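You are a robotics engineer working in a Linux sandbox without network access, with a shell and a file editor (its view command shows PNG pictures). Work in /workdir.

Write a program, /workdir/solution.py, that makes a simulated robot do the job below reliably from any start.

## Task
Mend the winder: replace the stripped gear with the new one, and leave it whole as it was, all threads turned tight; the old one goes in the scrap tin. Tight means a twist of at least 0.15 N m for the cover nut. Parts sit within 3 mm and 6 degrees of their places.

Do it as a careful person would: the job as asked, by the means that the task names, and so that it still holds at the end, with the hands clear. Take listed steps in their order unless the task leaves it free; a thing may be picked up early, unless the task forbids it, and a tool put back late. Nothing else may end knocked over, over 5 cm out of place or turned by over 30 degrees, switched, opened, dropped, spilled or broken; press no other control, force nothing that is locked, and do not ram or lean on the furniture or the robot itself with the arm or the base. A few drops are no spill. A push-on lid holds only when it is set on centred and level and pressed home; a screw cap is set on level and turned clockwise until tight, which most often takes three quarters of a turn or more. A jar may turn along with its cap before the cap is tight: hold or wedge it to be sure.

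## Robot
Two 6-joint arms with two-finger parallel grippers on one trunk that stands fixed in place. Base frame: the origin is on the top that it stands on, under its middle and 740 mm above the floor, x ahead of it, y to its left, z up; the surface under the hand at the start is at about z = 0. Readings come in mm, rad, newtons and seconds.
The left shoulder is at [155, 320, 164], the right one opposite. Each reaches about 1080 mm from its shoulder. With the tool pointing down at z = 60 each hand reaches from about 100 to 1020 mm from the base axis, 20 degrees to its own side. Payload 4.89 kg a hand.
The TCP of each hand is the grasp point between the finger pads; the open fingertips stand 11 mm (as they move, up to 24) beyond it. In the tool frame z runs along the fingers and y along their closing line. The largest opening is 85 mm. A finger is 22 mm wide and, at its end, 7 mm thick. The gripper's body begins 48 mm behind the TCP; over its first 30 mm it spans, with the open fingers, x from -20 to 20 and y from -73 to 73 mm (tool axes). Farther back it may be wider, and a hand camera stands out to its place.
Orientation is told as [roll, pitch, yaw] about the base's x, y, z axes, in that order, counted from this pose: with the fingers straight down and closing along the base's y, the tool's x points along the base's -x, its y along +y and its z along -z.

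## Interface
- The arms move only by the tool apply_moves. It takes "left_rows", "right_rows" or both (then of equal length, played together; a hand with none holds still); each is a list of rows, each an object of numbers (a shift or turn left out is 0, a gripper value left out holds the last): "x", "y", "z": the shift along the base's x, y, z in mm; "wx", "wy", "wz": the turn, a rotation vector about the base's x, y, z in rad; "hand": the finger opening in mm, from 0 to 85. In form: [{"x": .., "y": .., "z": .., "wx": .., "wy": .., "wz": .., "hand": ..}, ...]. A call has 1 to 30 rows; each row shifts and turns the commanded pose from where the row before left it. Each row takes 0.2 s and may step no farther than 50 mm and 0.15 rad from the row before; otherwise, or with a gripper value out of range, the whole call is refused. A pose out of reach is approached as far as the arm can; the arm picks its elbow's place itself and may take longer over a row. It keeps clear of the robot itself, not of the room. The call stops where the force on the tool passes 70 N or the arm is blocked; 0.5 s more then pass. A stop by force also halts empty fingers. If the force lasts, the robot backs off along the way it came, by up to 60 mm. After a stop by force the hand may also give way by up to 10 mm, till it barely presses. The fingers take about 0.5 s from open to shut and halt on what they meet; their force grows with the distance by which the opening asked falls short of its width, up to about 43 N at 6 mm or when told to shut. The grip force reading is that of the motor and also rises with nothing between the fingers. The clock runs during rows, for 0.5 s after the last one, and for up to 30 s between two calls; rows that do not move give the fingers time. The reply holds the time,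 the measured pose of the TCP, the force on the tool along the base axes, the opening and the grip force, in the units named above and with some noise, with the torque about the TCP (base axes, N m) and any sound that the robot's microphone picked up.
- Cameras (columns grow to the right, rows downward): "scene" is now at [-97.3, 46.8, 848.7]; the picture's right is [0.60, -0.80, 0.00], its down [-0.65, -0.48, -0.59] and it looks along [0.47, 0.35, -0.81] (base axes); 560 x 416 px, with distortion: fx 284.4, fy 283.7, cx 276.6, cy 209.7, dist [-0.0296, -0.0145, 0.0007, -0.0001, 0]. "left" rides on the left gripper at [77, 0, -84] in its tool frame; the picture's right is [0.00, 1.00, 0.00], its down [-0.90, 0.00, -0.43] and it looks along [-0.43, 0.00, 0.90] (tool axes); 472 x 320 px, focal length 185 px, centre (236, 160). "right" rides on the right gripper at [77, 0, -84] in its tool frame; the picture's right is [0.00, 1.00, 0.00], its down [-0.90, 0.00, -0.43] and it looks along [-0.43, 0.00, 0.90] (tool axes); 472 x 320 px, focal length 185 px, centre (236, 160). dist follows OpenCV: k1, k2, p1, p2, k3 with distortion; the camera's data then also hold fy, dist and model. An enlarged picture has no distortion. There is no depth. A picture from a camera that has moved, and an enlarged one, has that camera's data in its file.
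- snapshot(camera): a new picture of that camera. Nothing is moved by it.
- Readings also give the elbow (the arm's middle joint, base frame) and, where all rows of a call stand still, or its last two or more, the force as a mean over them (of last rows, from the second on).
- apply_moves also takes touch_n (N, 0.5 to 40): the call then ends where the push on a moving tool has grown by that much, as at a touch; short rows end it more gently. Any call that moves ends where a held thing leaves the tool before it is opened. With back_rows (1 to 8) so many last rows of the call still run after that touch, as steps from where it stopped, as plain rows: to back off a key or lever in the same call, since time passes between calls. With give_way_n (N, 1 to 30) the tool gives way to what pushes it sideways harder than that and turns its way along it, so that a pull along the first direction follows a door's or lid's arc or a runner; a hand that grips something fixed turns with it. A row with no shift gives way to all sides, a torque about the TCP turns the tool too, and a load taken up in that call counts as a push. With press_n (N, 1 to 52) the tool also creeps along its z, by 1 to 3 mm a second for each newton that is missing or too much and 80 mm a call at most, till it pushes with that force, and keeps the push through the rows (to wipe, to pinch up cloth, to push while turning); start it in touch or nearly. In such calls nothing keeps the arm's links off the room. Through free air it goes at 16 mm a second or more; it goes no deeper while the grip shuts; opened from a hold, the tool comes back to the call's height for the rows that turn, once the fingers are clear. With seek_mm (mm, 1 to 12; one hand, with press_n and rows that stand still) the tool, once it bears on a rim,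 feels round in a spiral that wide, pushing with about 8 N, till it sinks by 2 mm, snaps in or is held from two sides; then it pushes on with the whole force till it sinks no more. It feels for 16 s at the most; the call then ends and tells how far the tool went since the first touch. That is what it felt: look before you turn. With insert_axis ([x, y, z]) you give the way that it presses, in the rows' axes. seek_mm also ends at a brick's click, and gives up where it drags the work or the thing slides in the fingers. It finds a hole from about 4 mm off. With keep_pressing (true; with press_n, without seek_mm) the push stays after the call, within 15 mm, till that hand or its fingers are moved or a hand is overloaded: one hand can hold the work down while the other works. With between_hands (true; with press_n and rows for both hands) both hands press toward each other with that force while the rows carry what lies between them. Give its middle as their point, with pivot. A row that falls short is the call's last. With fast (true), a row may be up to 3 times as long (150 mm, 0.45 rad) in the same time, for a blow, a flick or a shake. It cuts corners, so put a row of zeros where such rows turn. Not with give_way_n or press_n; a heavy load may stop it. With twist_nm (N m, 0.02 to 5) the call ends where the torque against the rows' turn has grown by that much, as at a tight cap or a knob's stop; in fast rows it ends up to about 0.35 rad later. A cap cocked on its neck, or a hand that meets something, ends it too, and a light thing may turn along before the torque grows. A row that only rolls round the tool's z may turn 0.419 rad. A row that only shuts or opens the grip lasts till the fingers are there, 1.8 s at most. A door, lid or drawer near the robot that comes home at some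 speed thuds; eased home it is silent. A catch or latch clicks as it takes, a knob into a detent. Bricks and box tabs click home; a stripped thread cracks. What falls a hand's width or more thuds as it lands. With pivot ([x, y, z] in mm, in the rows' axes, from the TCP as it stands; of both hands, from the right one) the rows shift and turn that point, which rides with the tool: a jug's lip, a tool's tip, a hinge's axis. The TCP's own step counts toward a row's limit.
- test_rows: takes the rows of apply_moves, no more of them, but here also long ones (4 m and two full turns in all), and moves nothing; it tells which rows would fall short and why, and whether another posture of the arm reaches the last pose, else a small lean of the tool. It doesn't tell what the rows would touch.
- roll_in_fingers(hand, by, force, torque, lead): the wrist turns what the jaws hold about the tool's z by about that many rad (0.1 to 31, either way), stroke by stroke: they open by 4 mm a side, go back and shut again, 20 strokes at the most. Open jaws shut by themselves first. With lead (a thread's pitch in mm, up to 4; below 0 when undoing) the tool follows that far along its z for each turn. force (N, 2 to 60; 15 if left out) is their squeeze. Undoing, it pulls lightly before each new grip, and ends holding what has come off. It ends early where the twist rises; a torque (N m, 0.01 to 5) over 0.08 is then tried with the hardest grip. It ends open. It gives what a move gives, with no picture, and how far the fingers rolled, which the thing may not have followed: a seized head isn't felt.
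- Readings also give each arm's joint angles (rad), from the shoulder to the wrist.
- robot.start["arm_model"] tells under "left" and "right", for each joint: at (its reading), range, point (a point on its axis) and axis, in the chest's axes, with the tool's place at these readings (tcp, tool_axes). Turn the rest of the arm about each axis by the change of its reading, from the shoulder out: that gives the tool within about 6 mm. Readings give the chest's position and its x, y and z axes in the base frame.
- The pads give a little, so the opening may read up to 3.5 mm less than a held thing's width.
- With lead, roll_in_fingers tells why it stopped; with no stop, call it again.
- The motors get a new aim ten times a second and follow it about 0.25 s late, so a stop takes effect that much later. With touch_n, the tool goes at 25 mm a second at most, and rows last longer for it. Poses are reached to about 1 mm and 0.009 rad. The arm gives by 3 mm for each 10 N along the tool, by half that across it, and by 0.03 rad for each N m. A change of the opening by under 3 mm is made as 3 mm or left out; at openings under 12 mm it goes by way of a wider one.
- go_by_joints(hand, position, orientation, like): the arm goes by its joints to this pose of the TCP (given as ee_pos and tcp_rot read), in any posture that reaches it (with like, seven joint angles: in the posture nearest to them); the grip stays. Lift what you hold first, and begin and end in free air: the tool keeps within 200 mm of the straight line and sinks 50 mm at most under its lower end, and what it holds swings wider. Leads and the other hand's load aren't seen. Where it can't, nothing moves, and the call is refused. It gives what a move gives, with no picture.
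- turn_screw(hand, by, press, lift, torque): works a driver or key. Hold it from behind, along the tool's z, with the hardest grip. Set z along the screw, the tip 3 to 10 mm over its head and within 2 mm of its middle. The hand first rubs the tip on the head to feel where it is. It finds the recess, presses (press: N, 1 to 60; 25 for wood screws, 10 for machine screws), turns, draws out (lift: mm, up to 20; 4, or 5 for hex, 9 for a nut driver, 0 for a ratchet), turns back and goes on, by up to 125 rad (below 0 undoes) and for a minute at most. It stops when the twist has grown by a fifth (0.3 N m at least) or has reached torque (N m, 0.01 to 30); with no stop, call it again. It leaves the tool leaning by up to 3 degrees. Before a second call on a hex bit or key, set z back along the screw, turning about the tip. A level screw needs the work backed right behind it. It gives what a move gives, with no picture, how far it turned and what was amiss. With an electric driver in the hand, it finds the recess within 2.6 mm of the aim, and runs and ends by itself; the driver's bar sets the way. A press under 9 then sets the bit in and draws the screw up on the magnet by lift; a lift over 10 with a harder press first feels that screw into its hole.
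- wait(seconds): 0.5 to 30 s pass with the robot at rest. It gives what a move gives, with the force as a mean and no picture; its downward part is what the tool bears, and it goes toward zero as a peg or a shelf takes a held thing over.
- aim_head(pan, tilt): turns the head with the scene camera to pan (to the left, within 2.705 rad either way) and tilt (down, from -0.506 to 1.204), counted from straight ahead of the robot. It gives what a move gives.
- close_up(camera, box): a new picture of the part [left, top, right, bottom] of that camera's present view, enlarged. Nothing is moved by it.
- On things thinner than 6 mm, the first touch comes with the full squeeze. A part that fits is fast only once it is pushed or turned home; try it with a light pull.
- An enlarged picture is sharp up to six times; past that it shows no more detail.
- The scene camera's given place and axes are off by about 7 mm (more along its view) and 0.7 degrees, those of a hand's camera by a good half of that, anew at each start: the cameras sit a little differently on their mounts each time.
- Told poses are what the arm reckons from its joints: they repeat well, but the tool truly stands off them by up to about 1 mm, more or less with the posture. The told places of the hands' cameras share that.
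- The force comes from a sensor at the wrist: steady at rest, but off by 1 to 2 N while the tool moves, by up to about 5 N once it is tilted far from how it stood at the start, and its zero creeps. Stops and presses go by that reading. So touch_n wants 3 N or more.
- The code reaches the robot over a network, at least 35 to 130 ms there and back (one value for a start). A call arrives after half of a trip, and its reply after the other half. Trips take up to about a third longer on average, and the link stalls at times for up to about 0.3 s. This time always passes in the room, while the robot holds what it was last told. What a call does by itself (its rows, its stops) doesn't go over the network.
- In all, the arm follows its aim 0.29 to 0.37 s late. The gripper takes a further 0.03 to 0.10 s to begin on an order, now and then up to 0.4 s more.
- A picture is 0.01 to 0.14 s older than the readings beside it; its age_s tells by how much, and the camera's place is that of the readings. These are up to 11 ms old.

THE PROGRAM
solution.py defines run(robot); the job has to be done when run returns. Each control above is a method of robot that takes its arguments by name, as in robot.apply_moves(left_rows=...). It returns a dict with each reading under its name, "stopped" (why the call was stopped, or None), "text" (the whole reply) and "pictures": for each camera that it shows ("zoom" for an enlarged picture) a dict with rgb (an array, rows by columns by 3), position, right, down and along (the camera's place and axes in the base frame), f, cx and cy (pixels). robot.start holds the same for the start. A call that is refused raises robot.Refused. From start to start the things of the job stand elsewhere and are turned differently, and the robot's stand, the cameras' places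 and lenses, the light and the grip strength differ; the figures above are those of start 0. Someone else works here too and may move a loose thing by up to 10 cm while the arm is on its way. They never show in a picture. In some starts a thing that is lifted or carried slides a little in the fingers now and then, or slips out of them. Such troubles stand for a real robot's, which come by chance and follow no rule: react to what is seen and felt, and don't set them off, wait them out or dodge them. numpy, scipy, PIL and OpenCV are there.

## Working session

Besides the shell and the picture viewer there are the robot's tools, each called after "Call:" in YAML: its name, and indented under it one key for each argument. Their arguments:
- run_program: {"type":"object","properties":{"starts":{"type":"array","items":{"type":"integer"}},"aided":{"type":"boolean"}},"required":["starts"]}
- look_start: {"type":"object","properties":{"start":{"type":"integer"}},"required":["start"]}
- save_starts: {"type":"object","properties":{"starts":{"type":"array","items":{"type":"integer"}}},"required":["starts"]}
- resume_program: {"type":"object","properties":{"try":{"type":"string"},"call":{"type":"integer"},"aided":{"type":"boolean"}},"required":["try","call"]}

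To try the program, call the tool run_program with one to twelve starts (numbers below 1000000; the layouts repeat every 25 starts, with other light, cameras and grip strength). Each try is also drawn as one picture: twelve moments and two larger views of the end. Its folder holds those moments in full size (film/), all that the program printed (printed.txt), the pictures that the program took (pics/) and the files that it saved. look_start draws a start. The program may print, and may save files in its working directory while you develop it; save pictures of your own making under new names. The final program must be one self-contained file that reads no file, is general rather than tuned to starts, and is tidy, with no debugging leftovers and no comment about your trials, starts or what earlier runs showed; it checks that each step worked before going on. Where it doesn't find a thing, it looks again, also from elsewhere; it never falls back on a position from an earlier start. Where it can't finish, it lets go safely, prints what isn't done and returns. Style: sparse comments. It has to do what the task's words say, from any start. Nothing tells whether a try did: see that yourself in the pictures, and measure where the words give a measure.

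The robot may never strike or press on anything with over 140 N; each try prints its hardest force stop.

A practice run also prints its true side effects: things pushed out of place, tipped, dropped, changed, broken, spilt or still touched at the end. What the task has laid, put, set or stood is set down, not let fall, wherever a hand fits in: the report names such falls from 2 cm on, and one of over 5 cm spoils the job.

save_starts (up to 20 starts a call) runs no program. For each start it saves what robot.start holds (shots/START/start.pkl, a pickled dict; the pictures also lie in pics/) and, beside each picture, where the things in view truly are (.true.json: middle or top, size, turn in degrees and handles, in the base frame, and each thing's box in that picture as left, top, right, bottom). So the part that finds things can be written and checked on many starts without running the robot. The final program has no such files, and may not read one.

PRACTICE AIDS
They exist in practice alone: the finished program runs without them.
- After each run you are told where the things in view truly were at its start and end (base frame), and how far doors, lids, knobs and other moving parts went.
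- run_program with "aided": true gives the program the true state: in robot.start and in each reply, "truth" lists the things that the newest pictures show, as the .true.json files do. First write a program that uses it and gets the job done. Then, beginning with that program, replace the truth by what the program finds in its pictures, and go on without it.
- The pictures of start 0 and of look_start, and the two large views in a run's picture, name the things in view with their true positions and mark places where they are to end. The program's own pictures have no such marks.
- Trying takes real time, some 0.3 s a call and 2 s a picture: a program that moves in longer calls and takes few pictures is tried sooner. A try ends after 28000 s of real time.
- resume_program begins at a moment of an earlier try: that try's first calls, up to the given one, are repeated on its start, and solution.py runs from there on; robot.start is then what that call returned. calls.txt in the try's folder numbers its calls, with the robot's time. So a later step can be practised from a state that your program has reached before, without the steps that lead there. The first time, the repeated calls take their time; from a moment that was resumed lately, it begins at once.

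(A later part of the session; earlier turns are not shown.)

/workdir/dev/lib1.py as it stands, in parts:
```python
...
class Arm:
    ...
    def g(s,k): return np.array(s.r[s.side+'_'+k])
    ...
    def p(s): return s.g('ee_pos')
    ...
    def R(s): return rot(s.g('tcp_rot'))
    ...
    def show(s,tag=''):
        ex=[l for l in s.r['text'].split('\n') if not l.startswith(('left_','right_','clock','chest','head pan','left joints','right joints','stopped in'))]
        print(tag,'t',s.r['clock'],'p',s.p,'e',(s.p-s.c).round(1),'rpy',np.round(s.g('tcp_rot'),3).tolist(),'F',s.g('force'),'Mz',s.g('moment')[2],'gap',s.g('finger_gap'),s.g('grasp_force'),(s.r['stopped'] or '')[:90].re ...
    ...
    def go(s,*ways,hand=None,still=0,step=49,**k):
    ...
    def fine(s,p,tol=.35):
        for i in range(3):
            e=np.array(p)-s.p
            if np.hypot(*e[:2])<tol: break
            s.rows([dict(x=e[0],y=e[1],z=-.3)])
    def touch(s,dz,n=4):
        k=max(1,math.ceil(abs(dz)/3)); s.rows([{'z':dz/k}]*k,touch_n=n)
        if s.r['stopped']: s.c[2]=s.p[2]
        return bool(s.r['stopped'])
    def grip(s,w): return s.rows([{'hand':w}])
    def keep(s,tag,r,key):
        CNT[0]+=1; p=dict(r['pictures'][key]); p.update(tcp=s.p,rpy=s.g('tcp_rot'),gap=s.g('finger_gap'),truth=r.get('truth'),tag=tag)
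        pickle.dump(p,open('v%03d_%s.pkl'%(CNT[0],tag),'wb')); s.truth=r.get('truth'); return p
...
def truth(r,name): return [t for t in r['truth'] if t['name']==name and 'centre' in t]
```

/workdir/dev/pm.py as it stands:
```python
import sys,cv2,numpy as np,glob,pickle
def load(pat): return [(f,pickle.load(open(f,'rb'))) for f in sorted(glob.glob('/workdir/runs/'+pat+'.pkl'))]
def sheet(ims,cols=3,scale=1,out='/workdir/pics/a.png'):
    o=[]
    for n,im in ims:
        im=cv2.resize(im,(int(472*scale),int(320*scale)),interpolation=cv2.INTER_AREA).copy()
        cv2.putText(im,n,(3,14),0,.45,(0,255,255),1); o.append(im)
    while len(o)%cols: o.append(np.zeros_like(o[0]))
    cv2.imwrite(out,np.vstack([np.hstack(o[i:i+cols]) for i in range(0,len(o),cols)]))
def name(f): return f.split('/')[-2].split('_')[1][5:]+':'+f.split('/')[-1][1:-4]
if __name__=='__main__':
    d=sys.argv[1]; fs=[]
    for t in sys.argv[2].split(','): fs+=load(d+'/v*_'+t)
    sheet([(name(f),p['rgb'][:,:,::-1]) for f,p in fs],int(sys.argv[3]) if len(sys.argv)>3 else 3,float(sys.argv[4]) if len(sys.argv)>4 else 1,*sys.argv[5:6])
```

View /workdir/pics/a.png

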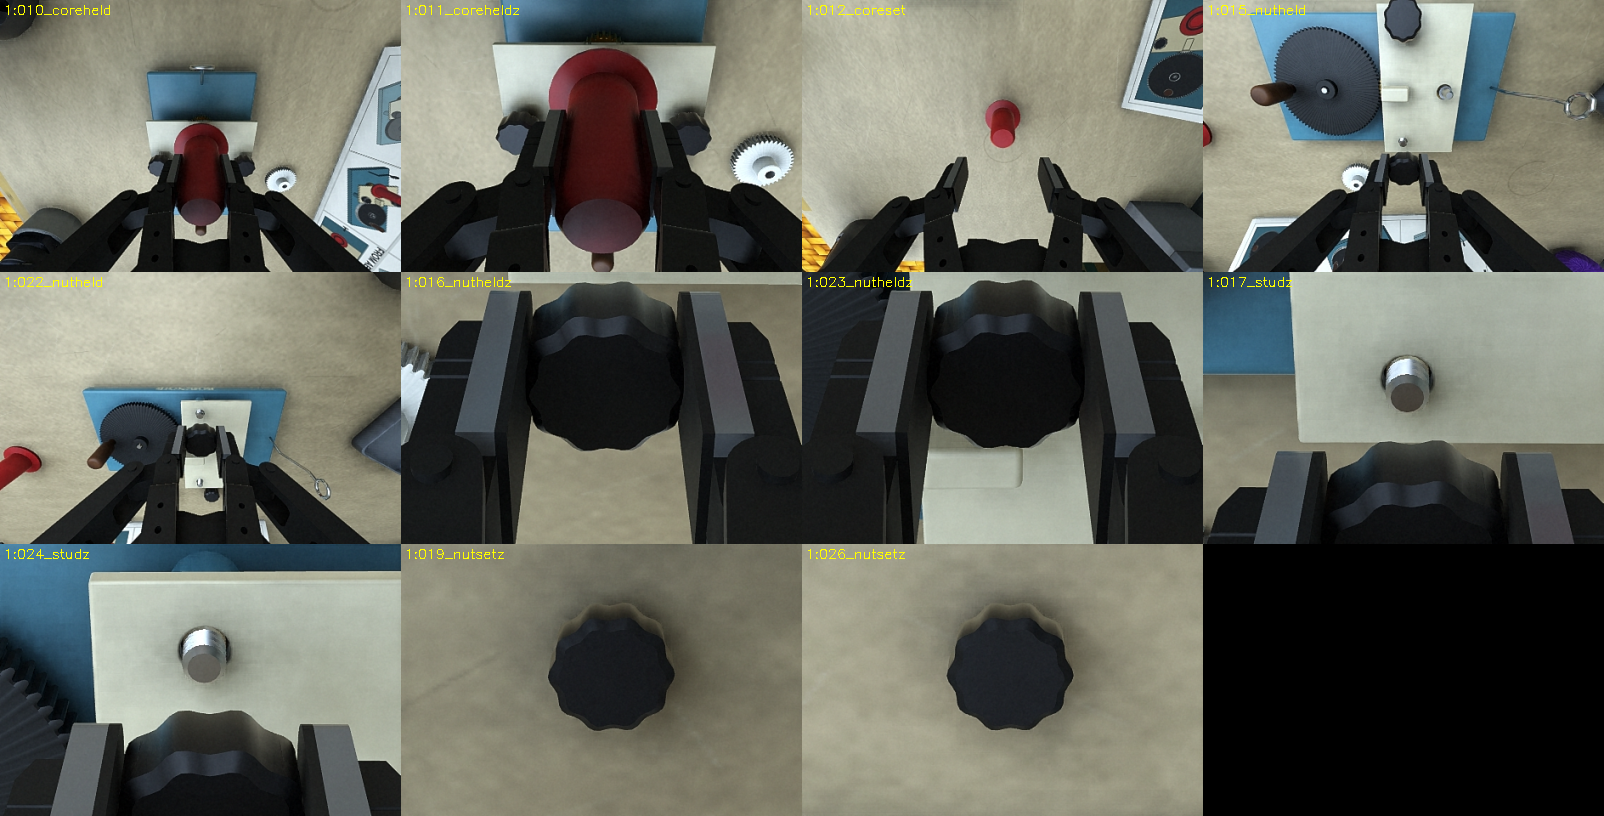

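View /workdir/pics/b.png

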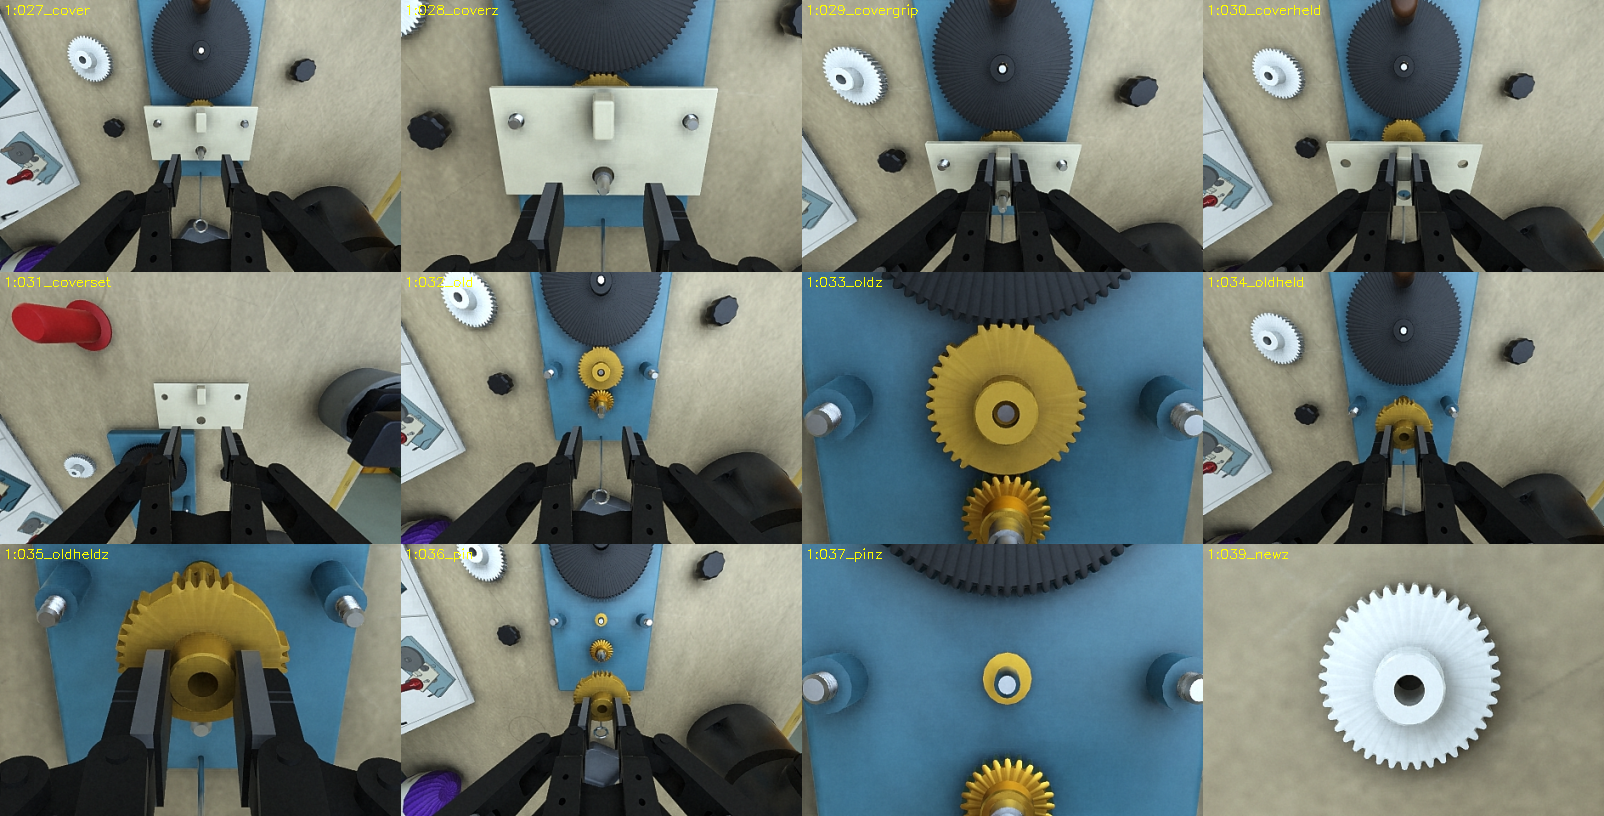

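```bash
cd /workdir; python3 - <<'E'
import re
s=None;D={}
for l in open('all_truth.txt'):
    if l.startswith('=='): s=int(l.split()[1]); D[s]={'L':re.findall(r'\[.*?\]',l)[:2]}
    else:
        n=l.strip().split(' [')[0]; v=re.findall(r'\[.*?\]',l); y=l.split(']')[2].split('[')[0].strip()
        D[s][n]=([int(x) for x in eval(v[0])[:2]],y)
for s,d in D.items(): print(s,'W',d['ball winder'][0],'G',d.get('gear',['-'])[0],'T',d.get('scrap tin'),'Lf',d.get('leaflet'),*d['L'])
E
cat > dev/e8.py <<'E'
def run(robot):
    L=Arm(robot,'left'); R=Arm(robot,'right')
    last={}
    def look(tag,cam='left'):
        r=robot.snapshot(camera=cam); L.truth=r['truth']; out=[]
        for t in r['truth']:
            if t['name'] in('gear','scrap tin','ball winder','leaflet') and 'centre' in t:
                c=np.array(t['centre'],float); held=t['name']=='gear' and 10<L.g('finger_gap')<22
                v=np.r_[c-(L.p if held else 0),t['yaw'],t['tilt']]; k=t['name']+str(held)
                if k in last and np.abs(v-last[k]).max()>1.9: out.append((k,last[k].round(1).tolist(),v.round(1).tolist()))
                last[k]=v
        if out or 'heard' in L.r['text'] or (L.r['stopped'] and 'as was asked' not in L.r['stopped']):
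            L.show(tag); print('   ',out); L.keep(tag,r,cam)
    def gear():
        ts=truth({'truth':L.truth},'gear')
        if not ts: look('sc','scene'); ts=truth({'truth':L.truth},'gear')
        return np.array(ts[0]['centre'],float),ts[0]['tilt']
    L.truth=robot.start['truth']; look('start','scene')
    R.go([400,-300,340])
    for k in range(3):
        G,t=gear()
        if t>10: print('tilted',G,t); break
        for z in ((330,200,120) if k==0 else ())+(80,55):
            L.go([G[0],G[1],z,0],hand=38); look('appr%d'%z); G,t=gear()
        L.go([G[0],G[1],55]); L.fine([G[0],G[1],55]); L.go([G[0],G[1],37]); look('at'); L.grip(0); last.pop('gearTrue',None); last.pop('gearFalse',None); look('grip')
        if not 17<L.g('finger_gap')<21: L.show('miss'); L.grip(38); L.go([G[0],G[1],90]); continue
        for d in ([0,0,20],[0,0,40],[0,0,60],[0,-100,0],[0,-60,0],[0,160,0],[0,0,-110]):
            L.go(L.c+d); look('carry%s'%d)
            if L.g('finger_gap')<15: break
        if L.g('finger_gap')>15: L.touch(-14)
        L.grip(38); L.go([*L.c[:2],120]); look('set')
    print('end',L.r['clock'])
E
cat dev/lib1.py dev/e8.py > solution.py
```

```text
0 W [310, 235] G [363, 36] T ([346, 542], '-62.0') Lf ([632, 275], '-92.0') [436.9, 591.6, 370.9] [472.1, 50.1, 290.1]
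1 W [310, 185] G [452, 129] T ([316, 507], '-118.0') Lf ([639, 132], '-88.0') [533.6, 598.9, 380.2] [475.4, 1.4, 297.9]
2 W [260, 235] G [387, 176] T ([355, 493], '-121.0') Lf ([553, 263], '-88.0') [384.3, 456.4, 361.6] [383.9, 55.5, 336.7]
3 W [310, 185] G [172, 91] T ([411, 450], '-61.0') Lf ([626, 176], '-89.0') [379.2, 564.7, 358.1] [384.9, 52.4, 390.7]
4 W [310, 185] G [149, 106] T ([228, 450], '-91.0') Lf ([628, 140], '-84.0') [390.0, 490.2, 373.5] [465.6, 91.3, 307.8]
5 W [310, 135] G [181, -79] T ([365, 361], '-83.0') Lf ([634, 183], '-88.0') [448.8, 616.7, 301.5] [474.3, -13.4, 394.6]
6 W [310, 185] G [117, 106] T None Lf ([606, 177], '-81.0') [485.6, 508.2, 294.0] [471.0, 55.4, 293.2]
7 W [260, 235] G [402, 89] T ([304, 471], '-108.0') Lf ([590, 236], '-85.0') [541.4, 571.0, 333.4] [387.1, 35.7, 343.9]
8 W [310, 235] G [277, 18] T ([274, 520], '-80.0') Lf ([575, 261], '-70.0') [437.3, 677.5, 307.0] [474.2, 27.3, 299.4]
9 W [260, 235] G [153, -7] T ([346, 498], '-52.0') Lf ([550, 265], '-89.0') [388.1, 602.9, 330.3] [466.7, 87.0, 265.6]
10 W [260, 235] G [411, 150] T ([340, 473], '-50.0') Lf ([589, 292], '-92.0') [460.7, 482.8, 347.8] [387.0, 34.0, 383.0]
11 W [310, 235] G [319, 34] T ([389, 516], '-88.0') Lf ([585, 102], '-74.0') [380.4, 478.9, 354.9] [387.3, 33.6, 320.1]
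12 W [260, 235] G [359, 36] T ([263, 483], '-98.0') Lf ([564, 282], '-92.0') [459.1, 536.3, 319.1] [386.6, 40.0, 316.8]
13 W [310, 185] G [241, -91] T ([250, 402], '-98.0') Lf ([580, 189], '-75.0') [416.5, 471.2, 324.6] [387.4, 33.6, 366.8]
14 W [310, 185] G [142, 258] T ([451, 415], '-111.0') Lf ([623, 73], '-93.0') [463.8, 492.7, 305.4] [474.1, 25.2, 293.0]
15 W [310, 185] G [429, 72] T ([293, 491], '-54.0') Lf ([581, 263], '-90.0') [335.0, 496.6, 352.2] [380.9, 74.0, 364.6]
16 W [310, 185] G [209, -7] T ([423, 439], '-60.0') Lf ([611, 93], '-83.0') [377.8, 526.2, 286.8] [384.0, 58.7, 302.9]
17 W [310, 185] G [439, 154] T ([381, 460], '-60.0') Lf ([615, 115], '-84.0') [419.5, 488.3, 329.4] [386.4, 40.3, 377.5]
18 W [310, 185] G [191, -56] T ([429, 433], '-65.0') Lf ([666, 156], '-91.0') [396.6, 507.9, 298.1] [385.5, 48.2, 295.4]
19 W [310, 185] G [116, -29] T ([242, 415], '-93.0') Lf ([574, 253], '-100.0') [488.6, 504.5, 365.6] [558.6, 48.7, 314.1]
20 W [310, 185] G [253, -64] T ([400, 496], '-75.0') Lf ([630, 223], '-98.0') [402.0, 507.9, 320.9] [388.5, 8.0, 341.3]
21 W [310, 135] G [105, 27] T ([292, 409], '-113.0') Lf ([576, 190], '-76.0') [427.3, 495.8, 355.6] [387.0, 41.9, 337.2]
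22 W [310, 185] G [457, 154] T ([275, 458], '-86.0') Lf ([627, 81], '-93.0') [373.8, 525.4, 342.2] [474.5, 10.6, 337.1]
23 W [310, 235] G [176, 161] T ([388, 562], '-79.0') Lf ([628, 195], '-96.0') [501.0, 562.7, 302.4] [386.5, 38.8, 315.6]
24 W [310, 185] G [82, 195] T ([326, 523], '-89.0') Lf ([635, 214], '-89.0') [416.6, 580.8, 319.8] [386.0, 42.2, 342.7]
```

Call:
run_program:
  starts: [25,26,27,28,30,32,33,34,35,36,37,38]
  aided: true

```text
start 25: the program ran to its end; ended at 67 s after 96 calls; force stops 0; side effects: none; picture: runs/013_start25/film.png
truly, at the start (base frame, mm): crank wheel middle [310.0, 170.0, 46.0], turned -90.0 degrees; spindle pinion middle [310.0, 290.0, 43.0], turned -90.0 degrees; gear middle [363.0, 36.0, 11.0], turned 36.0 degrees; gear cover middle [310.0, 267.0, 55.0], turned -90.0 degrees; cover nut middle [256.0, 250.0, 58.0], turned -90.0 degrees; cover nut middle [364.0, 250.0, 58.0], turned -90.0 degrees; winding core middle [310.0, 290.0, 91.0], turned -90.0 degrees; stripped gear middle [310.0, 250.0, 31.0], turned -90.0 degrees; scrap tin top [346.0, 542.0, 4.0], turned -62.0 degrees; scrap tin middle [346.0, 542.0, 12.0], turned -62.0 degrees; practice yarn middle [690.0, 600.0, 44.0], turned -76.0 degrees; ball winder middle [310.0, 235.0, 55.0], turned -90.0 degrees; leaflet middle [632.0, 275.0, 133.0], turned -92.0 degrees; spares box middle [690.0, 790.0, 60.0], turned -86.0 degrees
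truly, at the end (base frame, mm): crank wheel middle [310.0, 170.0, 46.0], turned -90.0 degrees; gear middle [363.0, 39.0, 11.0], turned 36.0 degrees; gear cover middle [310.0, 267.0, 55.0], turned -90.0 degrees; cover nut middle [256.0, 250.0, 58.0], turned -90.0 degrees; cover nut middle [364.0, 250.0, 58.0], turned -90.0 degrees; winding core middle [310.0, 290.0, 91.0], turned -90.0 degrees; stripped gear middle [310.0, 250.0, 31.0], turned -90.0 degrees; scrap tin top [346.0, 542.0, 4.0], turned -62.0 degrees; ball winder middle [310.0, 235.0, 55.0], turned -90.0 degrees; leaflet middle [632.0, 275.0, 133.0], turned -92.0 degrees; spares box middle [690.0, -320.0, 60.0], turned -93.0 degrees
end 67.3

start 26: the program ran to its end; ended at 73 s after 94 calls; force stops 0; side effects: none; picture: runs/013_start26/film.png
truly, at the start (base frame, mm): crank wheel middle [310.0, 120.0, 46.0], turned -90.0 degrees; gear middle [452.0, 129.0, 11.0], turned -147.0 degrees; gear cover middle [310.0, 217.0, 55.0], turned -90.0 degrees; cover nut middle [256.0, 200.0, 58.0], turned -90.0 degrees; cover nut middle [364.0, 200.0, 58.0], turned -90.0 degrees; winding core middle [310.0, 240.0, 91.0], turned -90.0 degrees; stripped gear middle [310.0, 200.0, 31.0], turned -90.0 degrees; scrap tin top [316.0, 507.0, 4.0], turned -118.0 degrees; practice yarn middle [690.0, 550.0, 44.0], turned -76.0 degrees; spares box middle [690.0, 740.0, 60.0], turned -86.0 degrees; leaflet middle [639.0, 132.0, 133.0], turned -88.0 degrees; ball winder middle [310.0, 185.0, 55.0], turned -90.0 degrees; scrap tin middle [316.0, 507.0, 12.0], turned -118.0 degrees
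truly, at the end (base frame, mm): crank wheel middle [310.0, 120.0, 46.0], turned -90.0 degrees; gear middle [452.0, 128.0, 11.0], turned -145.0 degrees; gear cover middle [310.0, 217.0, 55.0], turned -90.0 degrees; cover nut middle [256.0, 200.0, 58.0], turned -90.0 degrees; cover nut middle [364.0, 200.0, 58.0], turned -90.0 degrees; winding core middle [310.0, 240.0, 91.0], turned -90.0 degrees; leaflet middle [639.0, 132.0, 133.0], turned -88.0 degrees; ball winder middle [310.0, 185.0, 55.0], turned -90.0 degrees; spares box middle [690.0, -370.0, 60.0], turned -93.0 degrees; scrap tin middle [316.0, 507.0, 12.0], turned -118.0 degrees
end 72.5

start 27: the program ran to its end; ended at 78 s after 98 calls; force stops 0; side effects: none; picture: runs/013_start27/film.png
truly, at the start (base frame, mm): crank wheel middle [260.0, 170.0, 46.0], turned -90.0 degrees; spindle pinion middle [260.0, 290.0, 43.0], turned -90.0 degrees; gear middle [387.0, 176.0, 11.0], turned -85.0 degrees; gear cover middle [260.0, 267.0, 55.0], turned -90.0 degrees; cover nut middle [206.0, 250.0, 58.0], turned -90.0 degrees; cover nut middle [314.0, 250.0, 58.0], turned -90.0 degrees; winding core middle [260.0, 290.0, 91.0], turned -90.0 degrees; stripped gear middle [260.0, 250.0, 31.0], turned -90.0 degrees; scrap tin top [355.0, 493.0, 4.0], turned -121.0 degrees; scrap tin middle [355.0, 493.0, 12.0], turned -121.0 degrees; practice yarn middle [640.0, 600.0, 44.0], turned -76.0 degrees; leaflet middle [553.0, 263.0, 133.0], turned -88.0 degrees; ball winder middle [260.0, 235.0, 55.0], turned -90.0 degrees
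truly, at the end (base frame, mm): crank wheel middle [260.0, 170.0, 46.0], turned -90.0 degrees; gear middle [373.0, 103.0, 11.0], turned -83.0 degrees; gear cover middle [260.0, 267.0, 55.0], turned -90.0 degrees; cover nut middle [206.0, 250.0, 58.0], turned -90.0 degrees; cover nut middle [314.0, 250.0, 58.0], turned -90.0 degrees; winding core middle [260.0, 290.0, 91.0], turned -90.0 degrees; stripped gear middle [260.0, 250.0, 31.0], turned -90.0 degrees; scrap tin top [355.0, 493.0, 4.0], turned -121.0 degrees; ball winder middle [260.0, 235.0, 55.0], turned -90.0 degrees; leaflet middle [553.0, 263.0, 133.0], turned -88.0 degrees; spares box middle [640.0, -320.0, 60.0], turned -93.0 degrees; scrap tin middle [355.0, 493.0, 12.0], turned -121.0 degrees
appr80 t 9.1 p [386.5 177.   80.1] e [-0.5  1.   0.1] rpy [0.0, 0.002, 0.0] F [-0.4 -0.1  0.3] Mz -0.01 gap 38.3 0.1  
    [('gearFalse', [387.0, 176.0, 11.0, -85.0, 0.0], [376.0, 117.0, 11.0, -85.0, 0.0])]
appr55 t 10.5 p [375.5 117.6  55.3] e [-0.5  0.6  0.3] rpy [0.002, 0.0, 0.0] F [-0.3 -0.4  0.3] Mz 0.01 gap 38.3 0.2  
    [('gearFalse', [376.0, 117.0, 11.0, -85.0, 0.0], [373.0, 100.0, 11.0, -84.0, 0.0])]
end 78.3

start 28: the program ran to its end; ended at 71 s after 93 calls; force stops 0; side effects: none; picture: runs/013_start28/film.png
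truly, at the start (base frame, mm): crank wheel middle [310.0, 120.0, 46.0], turned -90.0 degrees; spindle pinion middle [310.0, 240.0, 43.0], turned -90.0 degrees; gear middle [172.0, 91.0, 11.0], turned 41.0 degrees; gear cover middle [310.0, 217.0, 55.0], turned -90.0 degrees; cover nut middle [256.0, 200.0, 58.0], turned -90.0 degrees; cover nut middle [364.0, 200.0, 58.0], turned -90.0 degrees; winding core middle [310.0, 240.0, 91.0], turned -90.0 degrees; stripped gear middle [310.0, 200.0, 31.0], turned -90.0 degrees; scrap tin top [411.0, 450.0, 4.0], turned -61.0 degrees; scrap tin middle [411.0, 450.0, 12.0], turned -61.0 degrees; ball winder middle [310.0, 185.0, 55.0], turned -90.0 degrees; leaflet middle [626.0, 176.0, 133.0], turned -89.0 degrees; practice yarn middle [690.0, 550.0, 44.0], turned -76.0 degrees
truly, at the end (base frame, mm): crank wheel middle [310.0, 120.0, 46.0], turned -90.0 degrees; gear middle [173.0, 90.0, 11.0], turned 39.0 degrees; gear cover middle [310.0, 217.0, 55.0], turned -90.0 degrees; cover nut middle [256.0, 200.0, 58.0], turned -90.0 degrees; winding core middle [310.0, 240.0, 91.0], turned -90.0 degrees; scrap tin top [411.0, 450.0, 4.0], turned -61.0 degrees; ball winder middle [310.0, 185.0, 55.0], turned -90.0 degrees; spares box middle [690.0, -370.0, 60.0], turned -93.0 degrees; scrap tin middle [411.0, 450.0, 12.0], turned -61.0 degrees
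end 71.1

start 30: the program ran to its end; ended at 49 s after 66 calls; force stops 1, the hardest at 70 N; side effects: none; picture: runs/013_start30/film.png
truly, at the start (base frame, mm): crank wheel middle [310.0, 70.0, 46.0], turned -90.0 degrees; spindle pinion middle [310.0, 190.0, 43.0], turned -90.0 degrees; gear middle [181.0, -79.0, 11.0], turned 135.0 degrees; gear cover middle [310.0, 167.0, 55.0], turned -90.0 degrees; cover nut middle [256.0, 150.0, 58.0], turned -90.0 degrees; cover nut middle [364.0, 150.0, 58.0], turned -90.0 degrees; winding core middle [310.0, 190.0, 91.0], turned -90.0 degrees; stripped gear middle [310.0, 150.0, 31.0], turned -90.0 degrees; scrap tin top [365.0, 361.0, 4.0], turned -83.0 degrees; ball winder middle [310.0, 135.0, 55.0], turned -90.0 degrees; practice yarn middle [690.0, 500.0, 44.0], turned -76.0 degrees; scrap tin middle [365.0, 361.0, 12.0], turned -83.0 degrees; leaflet middle [634.0, 183.0, 133.0], turned -88.0 degrees; spares box middle [690.0, 690.0, 60.0], turned -86.0 degrees
truly, at the end (base frame, mm): crank wheel middle [310.0, 70.0, 46.0], turned -90.0 degrees; gear middle [187.0, -52.0, 11.0], turned 145.0 degrees; gear cover middle [310.0, 167.0, 55.0], turned -90.0 degrees; cover nut middle [256.0, 150.0, 58.0], turned -90.0 degrees; cover nut middle [364.0, 150.0, 58.0], turned -90.0 degrees; winding core middle [310.0, 190.0, 91.0], turned -90.0 degrees; stripped gear middle [310.0, 150.0, 31.0], turned -90.0 degrees; scrap tin top [365.0, 361.0, 4.0], turned -83.0 degrees; ball winder middle [310.0, 135.0, 55.0], turned -90.0 degrees; spares box middle [690.0, -420.0, 60.0], turned -93.0 degrees; scrap tin middle [365.0, 361.0, 12.0], turned -83.0 degrees
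at t 35.5 p [181.8 -15.6  40.9] e [ 0.8 31.4  3.9] rpy [-0.012, 0.0, 0.0] F [-0.1 -0.1  8.3] Mz 0.01 gap 39.7 2.0  
    [('gearFalse', [181.0, -47.0, 11.0, 136.0, 0.0], [182.0, -21.0, 11.0, 136.0, 0.0])]
miss t 37.0 p [182.  -16.7  45.6] e [ 1.  30.3  8.6] rpy [-0.009, -0.002, 0.0] F [-0.5  1.4 22.5] Mz 0.0 gap 0.0 36.5  
appr80 t 40.7 p [182.8   1.8  79.6] e [-0.2 31.8 -0.4] rpy [-0.002, 0.002, 0.0] F [-0.5 -0.1  0.5] Mz 0.0 gap 38.1 0.0  
    [('gearFalse', [183.0, -30.0, 11.0, 141.0, 0.0], [183.0, -43.0, 11.0, 141.0, 0.0])]
at t 46.1 p [183.2 -11.9  40.9] e [ 0.2 31.1  3.9] rpy [-0.011, 0.0, 0.0] F [-0.3 -0.6  8. ] Mz 0.0 gap 39.2 1.0  
    [('gearFalse', [183.0, -43.0, 11.0, 141.0, 0.0], [183.0, -16.0, 11.0, 141.0, 0.0])]
grip t 47.2 p [182.8 -11.8  39.8] e [-0.2 31.2  2.8] rpy [-0.003, 0.002, 0.0] F [-0.4  0.1 -0.2] Mz -0.01 gap 0.0 37.9 row 1 (left): the force on the tool passed its limit at 70 N (the readings ['stops so far: 1, the hardest at 70 N']
    []
miss t 47.2 p [182.8 -11.8  39.8] e [-0.2 31.2  2.8] rpy [-0.003, 0.002, 0.0] F [-0.4  0.1 -0.2] Mz -0.01 gap 0.0 37.9 row 1 (left): the force on the tool passed its limit at 70 N (the readings ['stops so far: 1, the hardest at 70 N']
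end 49.4

start 32: the program ran to its end; ended at 73 s after 95 calls; force stops 0; side effects: none; picture: runs/013_start32/film.png
truly, at the start (base frame, mm): crank wheel middle [260.0, 170.0, 46.0], turned -90.0 degrees; gear middle [402.0, 89.0, 11.0], turned -173.0 degrees; gear cover middle [260.0, 267.0, 55.0], turned -90.0 degrees; cover nut middle [206.0, 250.0, 58.0], turned -90.0 degrees; cover nut middle [314.0, 250.0, 58.0], turned -90.0 degrees; winding core middle [260.0, 290.0, 91.0], turned -90.0 degrees; leaflet middle [590.0, 236.0, 133.0], turned -85.0 degrees; practice yarn middle [640.0, 600.0, 44.0], turned -76.0 degrees; spares box middle [640.0, 790.0, 60.0], turned -86.0 degrees; scrap tin middle [304.0, 471.0, 12.0], turned -108.0 degrees; spares box middle [640.0, -320.0, 60.0], turned -93.0 degrees
truly, at the end (base frame, mm): crank wheel middle [260.0, 170.0, 46.0], turned -90.0 degrees; gear middle [424.0, 173.0, 11.0], turned -177.0 degrees; gear cover middle [260.0, 267.0, 55.0], turned -90.0 degrees; cover nut middle [206.0, 250.0, 58.0], turned -90.0 degrees; cover nut middle [314.0, 250.0, 58.0], turned -90.0 degrees; winding core middle [260.0, 290.0, 91.0], turned -90.0 degrees; scrap tin top [304.0, 471.0, 4.0], turned -108.0 degrees; leaflet middle [590.0, 236.0, 133.0], turned -85.0 degrees; ball winder middle [260.0, 235.0, 55.0], turned -90.0 degrees; scrap tin middle [304.0, 471.0, 12.0], turned -108.0 degrees; spares box middle [640.0, -320.0, 60.0], turned -93.0 degrees
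appr80 t 10.8 p [402.2  89.2  80.1] e [0.2 0.2 0.1] rpy [0.0, 0.0, 0.002] F [ 0.  -0.3  0.5] Mz 0.0 gap 38.4 0.0  
    [('gearFalse', [402.0, 89.0, 11.0, -173.0, 0.0], [417.0, 146.0, 11.0, -174.0, 0.0])]
appr55 t 12.1 p [417.1 146.4  55.2] e [0.1 0.4 0.2] rpy [-0.003, 0.0, 0.0] F [-0.3 -0.3  0.1] Mz 0.01 gap 38.4 0.1  
    [('gearFalse', [417.0, 146.0, 11.0, -174.0, 0.0], [424.0, 172.0, 11.0, -173.0, 0.0])]
carry[0, 0, -110] t 68.3 p [423.7 173.   47. ] e [-0.3  1.  -0. ] rpy [0.0, 0.0, 0.0] F [-0.7  0.   0.2] Mz 0.01 gap 19.2 54.7  
    [('gearTrue', [0.8, -0.9, -26.7, -175.0, 0.0], [0.3, 0.0, -27.0, -177.0, 0.0])]
end 72.4

start 33: the program ran to its end; ended at 58 s after 84 calls; force stops 0; side effects: none; picture: runs/013_start33/film.png
truly, at the start (base frame, mm): crank wheel middle [310.0, 170.0, 46.0], turned -90.0 degrees; gear middle [277.0, 18.0, 11.0], turned -109.0 degrees; gear cover middle [310.0, 267.0, 55.0], turned -90.0 degrees; cover nut middle [256.0, 250.0, 58.0], turned -90.0 degrees; cover nut middle [364.0, 250.0, 58.0], turned -90.0 degrees; winding core middle [310.0, 290.0, 91.0], turned -90.0 degrees; stripped gear middle [310.0, 250.0, 31.0], turned -90.0 degrees; scrap tin top [274.0, 520.0, 4.0], turned -80.0 degrees; practice yarn middle [690.0, 600.0, 44.0], turned -76.0 degrees; spares box middle [690.0, 790.0, 60.0], turned -86.0 degrees; leaflet middle [575.0, 261.0, 133.0], turned -70.0 degrees; ball winder middle [310.0, 235.0, 55.0], turned -90.0 degrees; scrap tin middle [274.0, 520.0, 12.0], turned -80.0 degrees
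truly, at the end (base frame, mm): crank wheel middle [310.0, 170.0, 46.0], turned -90.0 degrees; gear middle [274.0, 18.0, 11.0], turned -108.0 degrees; gear cover middle [310.0, 267.0, 55.0], turned -90.0 degrees; cover nut middle [256.0, 250.0, 58.0], turned -90.0 degrees; cover nut middle [364.0, 250.0, 58.0], turned -90.0 degrees; winding core middle [310.0, 290.0, 91.0], turned -90.0 degrees; stripped gear middle [310.0, 250.0, 31.0], turned -90.0 degrees; scrap tin top [274.0, 520.0, 4.0], turned -80.0 degrees; ball winder middle [310.0, 235.0, 55.0], turned -90.0 degrees; leaflet middle [575.0, 261.0, 133.0], turned -70.0 degrees; spares box middle [690.0, -320.0, 60.0], turned -93.0 degrees
carry[0, 0, 40] t 17.8 p [277.   18.   97.6] e [0.  0.  0.6] rpy [0.0, 0.002, 0.0] F [-0.7  0.7 -0.6] Mz -0.02 gap 0.0 22.2 row 1 (left): the held thing left the tool; the commanded pose is now the  
    []
end 57.5

start 34: the program ran to its end; ended at 68 s after 98 calls; force stops 0; side effects: none; picture: runs/013_start34/film.png
truly, at the start (base frame, mm): crank wheel middle [260.0, 170.0, 46.0], turned -90.0 degrees; gear middle [153.0, -7.0, 11.0], turned 17.0 degrees; gear cover middle [260.0, 267.0, 55.0], turned -90.0 degrees; cover nut middle [206.0, 250.0, 58.0], turned -90.0 degrees; cover nut middle [314.0, 250.0, 58.0], turned -90.0 degrees; winding core middle [260.0, 290.0, 91.0], turned -90.0 degrees; scrap tin top [346.0, 498.0, 4.0], turned -52.0 degrees; leaflet middle [550.0, 265.0, 133.0], turned -89.0 degrees; practice yarn middle [640.0, 600.0, 44.0], turned -76.0 degrees; spares box middle [640.0, 790.0, 60.0], turned -86.0 degrees; scrap tin middle [346.0, 498.0, 12.0], turned -52.0 degrees; ball winder middle [260.0, 235.0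, 55.0], turned -90.0 degrees
truly, at the end (base frame, mm): crank wheel middle [260.0, 170.0, 46.0], turned -90.0 degrees; gear middle [153.0, -6.0, 11.0], turned 16.0 degrees; gear cover middle [260.0, 267.0, 55.0], turned -90.0 degrees; cover nut middle [206.0, 250.0, 58.0], turned -90.0 degrees; cover nut middle [314.0, 250.0, 58.0], turned -90.0 degrees; winding core middle [260.0, 290.0, 91.0], turned -90.0 degrees; stripped gear middle [260.0, 250.0, 31.0], turned -90.0 degrees; scrap tin top [346.0, 498.0, 4.0], turned -52.0 degrees; ball winder middle [260.0, 235.0, 55.0], turned -90.0 degrees; spares box middle [640.0, -320.0, 60.0], turned -93.0 degrees
end 68.3

start 35: the program ran to its end; ended at 75 s after 96 calls; force stops 0; side effects: none; picture: runs/013_start35/film.png
truly, at the start (base frame, mm): crank wheel middle [260.0, 170.0, 46.0], turned -90.0 degrees; gear middle [411.0, 150.0, 11.0], turned -135.0 degrees; gear cover middle [260.0, 267.0, 55.0], turned -90.0 degrees; cover nut middle [206.0, 250.0, 58.0], turned -90.0 degrees; cover nut middle [314.0, 250.0, 58.0], turned -90.0 degrees; winding core middle [260.0, 290.0, 91.0], turned -90.0 degrees; stripped gear middle [260.0, 250.0, 31.0], turned -90.0 degrees; scrap tin top [340.0, 473.0, 4.0], turned -50.0 degrees; practice yarn middle [640.0, 600.0, 44.0], turned -76.0 degrees; scrap tin middle [340.0, 473.0, 12.0], turned -50.0 degrees; leaflet middle [589.0, 292.0, 133.0], turned -92.0 degrees; spares box middle [640.0, 790.0, 60.0], turned -86.0 degrees; ball winder middle [260.0, 235.0, 55.0], turned -90.0 degrees
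truly, at the end (base frame, mm): crank wheel middle [260.0, 170.0, 46.0], turned -90.0 degrees; gear middle [412.0, 153.0, 11.0], turned -143.0 degrees; gear cover middle [260.0, 267.0, 55.0], turned -90.0 degrees; cover nut middle [206.0, 250.0, 58.0], turned -90.0 degrees; cover nut middle [314.0, 250.0, 58.0], turned -90.0 degrees; winding core middle [260.0, 290.0, 91.0], turned -90.0 degrees; scrap tin top [340.0, 473.0, 4.0], turned -50.0 degrees; ball winder middle [260.0, 235.0, 55.0], turned -90.0 degrees; leaflet middle [589.0, 292.0, 133.0], turned -92.0 degrees; scrap tin middle [340.0, 473.0, 12.0], turned -50.0 degrees; spares box middle [640.0, -320.0, 60.0], turned -93.0 degrees
carry[0, -100, 0] t 44.5 p [410.3  51.6 157.4] e [-0.7  0.6  0.4] rpy [-0.002, 0.0, 0.0] F [0.4 0.2 0.2] Mz 0.01 gap 19.5 44.3  
    [('gearTrue', [0.5, 0.4, -26.3, -136.0, 0.0], [0.7, 0.4, -26.4, -139.0, 0.0])]
carry[0, -100, 0] t 65.3 p [410.4  52.3 156.5] e [-0.6  0.3 -0.5] rpy [0.0, 0.001, 0.0] F [0.1 0.  0.1] Mz 0.01 gap 19.2 43.8  
    [('gearTrue', [0.9, 0.4, -26.4, -139.0, 0.0], [0.6, 0.7, -23.5, -143.0, 0.0])]
end 74.4

start 36: the program ran to its end; ended at 74 s after 98 calls; force stops 0; side effects: none; picture: runs/013_start36/film.png
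truly, at the start (base frame, mm): crank wheel middle [310.0, 170.0, 46.0], turned -90.0 degrees; gear middle [319.0, 34.0, 11.0], turned 54.0 degrees; gear cover middle [310.0, 267.0, 55.0], turned -90.0 degrees; cover nut middle [256.0, 250.0, 58.0], turned -90.0 degrees; cover nut middle [364.0, 250.0, 58.0], turned -90.0 degrees; winding core middle [310.0, 290.0, 91.0], turned -90.0 degrees; stripped gear middle [310.0, 250.0, 31.0], turned -90.0 degrees; scrap tin top [389.0, 516.0, 4.0], turned -88.0 degrees; leaflet middle [585.0, 102.0, 133.0], turned -74.0 degrees; practice yarn middle [690.0, 600.0, 44.0], turned -76.0 degrees; scrap tin middle [389.0, 516.0, 12.0], turned -88.0 degrees; ball winder middle [310.0, 235.0, 55.0], turned -90.0 degrees; spares box middle [690.0, 790.0, 60.0], turned -86.0 degrees
truly, at the end (base frame, mm): crank wheel middle [310.0, 170.0, 46.0], turned -90.0 degrees; gear middle [320.0, 35.0, 11.0], turned 54.0 degrees; gear cover middle [310.0, 267.0, 55.0], turned -90.0 degrees; cover nut middle [256.0, 250.0, 58.0], turned -90.0 degrees; cover nut middle [364.0, 250.0, 58.0], turned -90.0 degrees; winding core middle [310.0, 290.0, 91.0], turned -90.0 degrees; stripped gear middle [310.0, 250.0, 31.0], turned -90.0 degrees; scrap tin top [389.0, 516.0, 4.0], turned -88.0 degrees; ball winder middle [310.0, 235.0, 55.0], turned -90.0 degrees; leaflet middle [585.0, 102.0, 133.0], turned -74.0 degrees; spares box middle [690.0, -320.0, 60.0], turned -93.0 degrees
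end 73.4

start 37: the program ran to its end; ended at 66 s after 92 calls; force stops 0; side effects: none; picture: runs/013_start37/film.png
truly, at the start (base frame, mm): crank wheel middle [260.0, 170.0, 46.0], turned -90.0 degrees; spindle pinion middle [260.0, 290.0, 43.0], turned -90.0 degrees; gear middle [359.0, 36.0, 11.0], turned -49.0 degrees; gear cover middle [260.0, 267.0, 55.0], turned -90.0 degrees; cover nut middle [206.0, 250.0, 58.0], turned -90.0 degrees; cover nut middle [314.0, 250.0, 58.0], turned -90.0 degrees; winding core middle [260.0, 290.0, 91.0], turned -90.0 degrees; stripped gear middle [260.0, 250.0, 31.0], turned -90.0 degrees; scrap tin top [263.0, 483.0, 4.0], turned -98.0 degrees; scrap tin middle [263.0, 483.0, 12.0], turned -98.0 degrees; leaflet middle [564.0, 282.0, 133.0], turned -92.0 degrees; practice yarn middle [640.0, 600.0, 44.0], turned -76.0 degrees; ball winder middle [260.0, 235.0, 55.0], turned -90.0 degrees; spares box middle [640.0, 790.0, 60.0], turned -86.0 degrees
truly, at the end (base frame, mm): crank wheel middle [260.0, 170.0, 46.0], turned -90.0 degrees; gear middle [359.0, 37.0, 11.0], turned -49.0 degrees; gear cover middle [260.0, 267.0, 55.0], turned -90.0 degrees; cover nut middle [206.0, 250.0, 58.0], turned -90.0 degrees; cover nut middle [314.0, 250.0, 58.0], turned -90.0 degrees; winding core middle [260.0, 290.0, 91.0], turned -90.0 degrees; stripped gear middle [260.0, 250.0, 31.0], turned -90.0 degrees; scrap tin top [263.0, 483.0, 4.0], turned -98.0 degrees; ball winder middle [260.0, 235.0, 55.0], turned -90.0 degrees; leaflet middle [564.0, 282.0, 133.0], turned -92.0 degrees; spares box middle [640.0, -320.0, 60.0], turned -93.0 degrees
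end 65.9

start 38: the program ran to its end; ended at 71 s after 98 calls; force stops 0; side effects: none; picture: runs/013_start38/film.png
truly, at the start (base frame, mm): crank wheel middle [310.0, 120.0, 46.0], turned -90.0 degrees; spindle pinion middle [310.0, 240.0, 43.0], turned -90.0 degrees; gear middle [241.0, -91.0, 11.0], turned 15.0 degrees; gear cover middle [310.0, 217.0, 55.0], turned -90.0 degrees; cover nut middle [256.0, 200.0, 58.0], turned -90.0 degrees; cover nut middle [364.0, 200.0, 58.0], turned -90.0 degrees; winding core middle [310.0, 240.0, 91.0], turned -90.0 degrees; stripped gear middle [310.0, 200.0, 31.0], turned -90.0 degrees; scrap tin top [250.0, 402.0, 4.0], turned -98.0 degrees; leaflet middle [580.0, 189.0, 133.0], turned -75.0 degrees; ball winder middle [310.0, 185.0, 55.0], turned -90.0 degrees; practice yarn middle [690.0, 550.0, 44.0], turned -76.0 degrees; spares box middle [690.0, 740.0, 60.0], turned -86.0 degrees
truly, at the end (base frame, mm): crank wheel middle [310.0, 120.0, 46.0], turned -90.0 degrees; gear middle [242.0, -91.0, 11.0], turned 15.0 degrees; gear cover middle [310.0, 217.0, 55.0], turned -90.0 degrees; cover nut middle [256.0, 200.0, 58.0], turned -90.0 degrees; cover nut middle [364.0, 200.0, 58.0], turned -90.0 degrees; winding core middle [310.0, 240.0, 91.0], turned -90.0 degrees; stripped gear middle [310.0, 200.0, 31.0], turned -90.0 degrees; scrap tin top [250.0, 402.0, 4.0], turned -98.0 degrees; ball winder middle [310.0, 185.0, 55.0], turned -90.0 degrees; spares box middle [690.0, -370.0, 60.0], turned -93.0 degrees; leaflet middle [580.0, 189.0, 133.0], turned -75.0 degrees
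end 70.7
```

```bash
cd /workdir
sed -n 1,40p runs/013_start33/calls.txt | cut -c1-260 | tail -22; python3 - <<'E'
import sys; sys.path.insert(0,'dev')
from pm import *
import glob
fs=load('013_start33/v*')+load('013_start35/v*')+load('013_start32/v*')
sheet([(name(f),p['rgb'][:,:,::-1]) for f,p in fs],3,1)
E
```

```text
19 15.8 s apply_moves
20 15.8 s snapshot
21 16.7 s apply_moves
22 16.8 s snapshot
23 17.8 s apply_moves
24 17.9 s snapshot
25 19.0 s apply_moves
26 19.9 s apply_moves
27 19.9 s snapshot
28 20.8 s apply_moves
29 20.9 s snapshot
30 21.8 s apply_moves
31 21.8 s snapshot
32 22.8 s apply_moves
33 23.6 s apply_moves
34 23.7 s snapshot
35 24.8 s apply_moves
36 24.9 s snapshot
37 25.8 s apply_moves
38 25.8 s snapshot
39 26.7 s apply_moves
40 26.8 s snapshot
```

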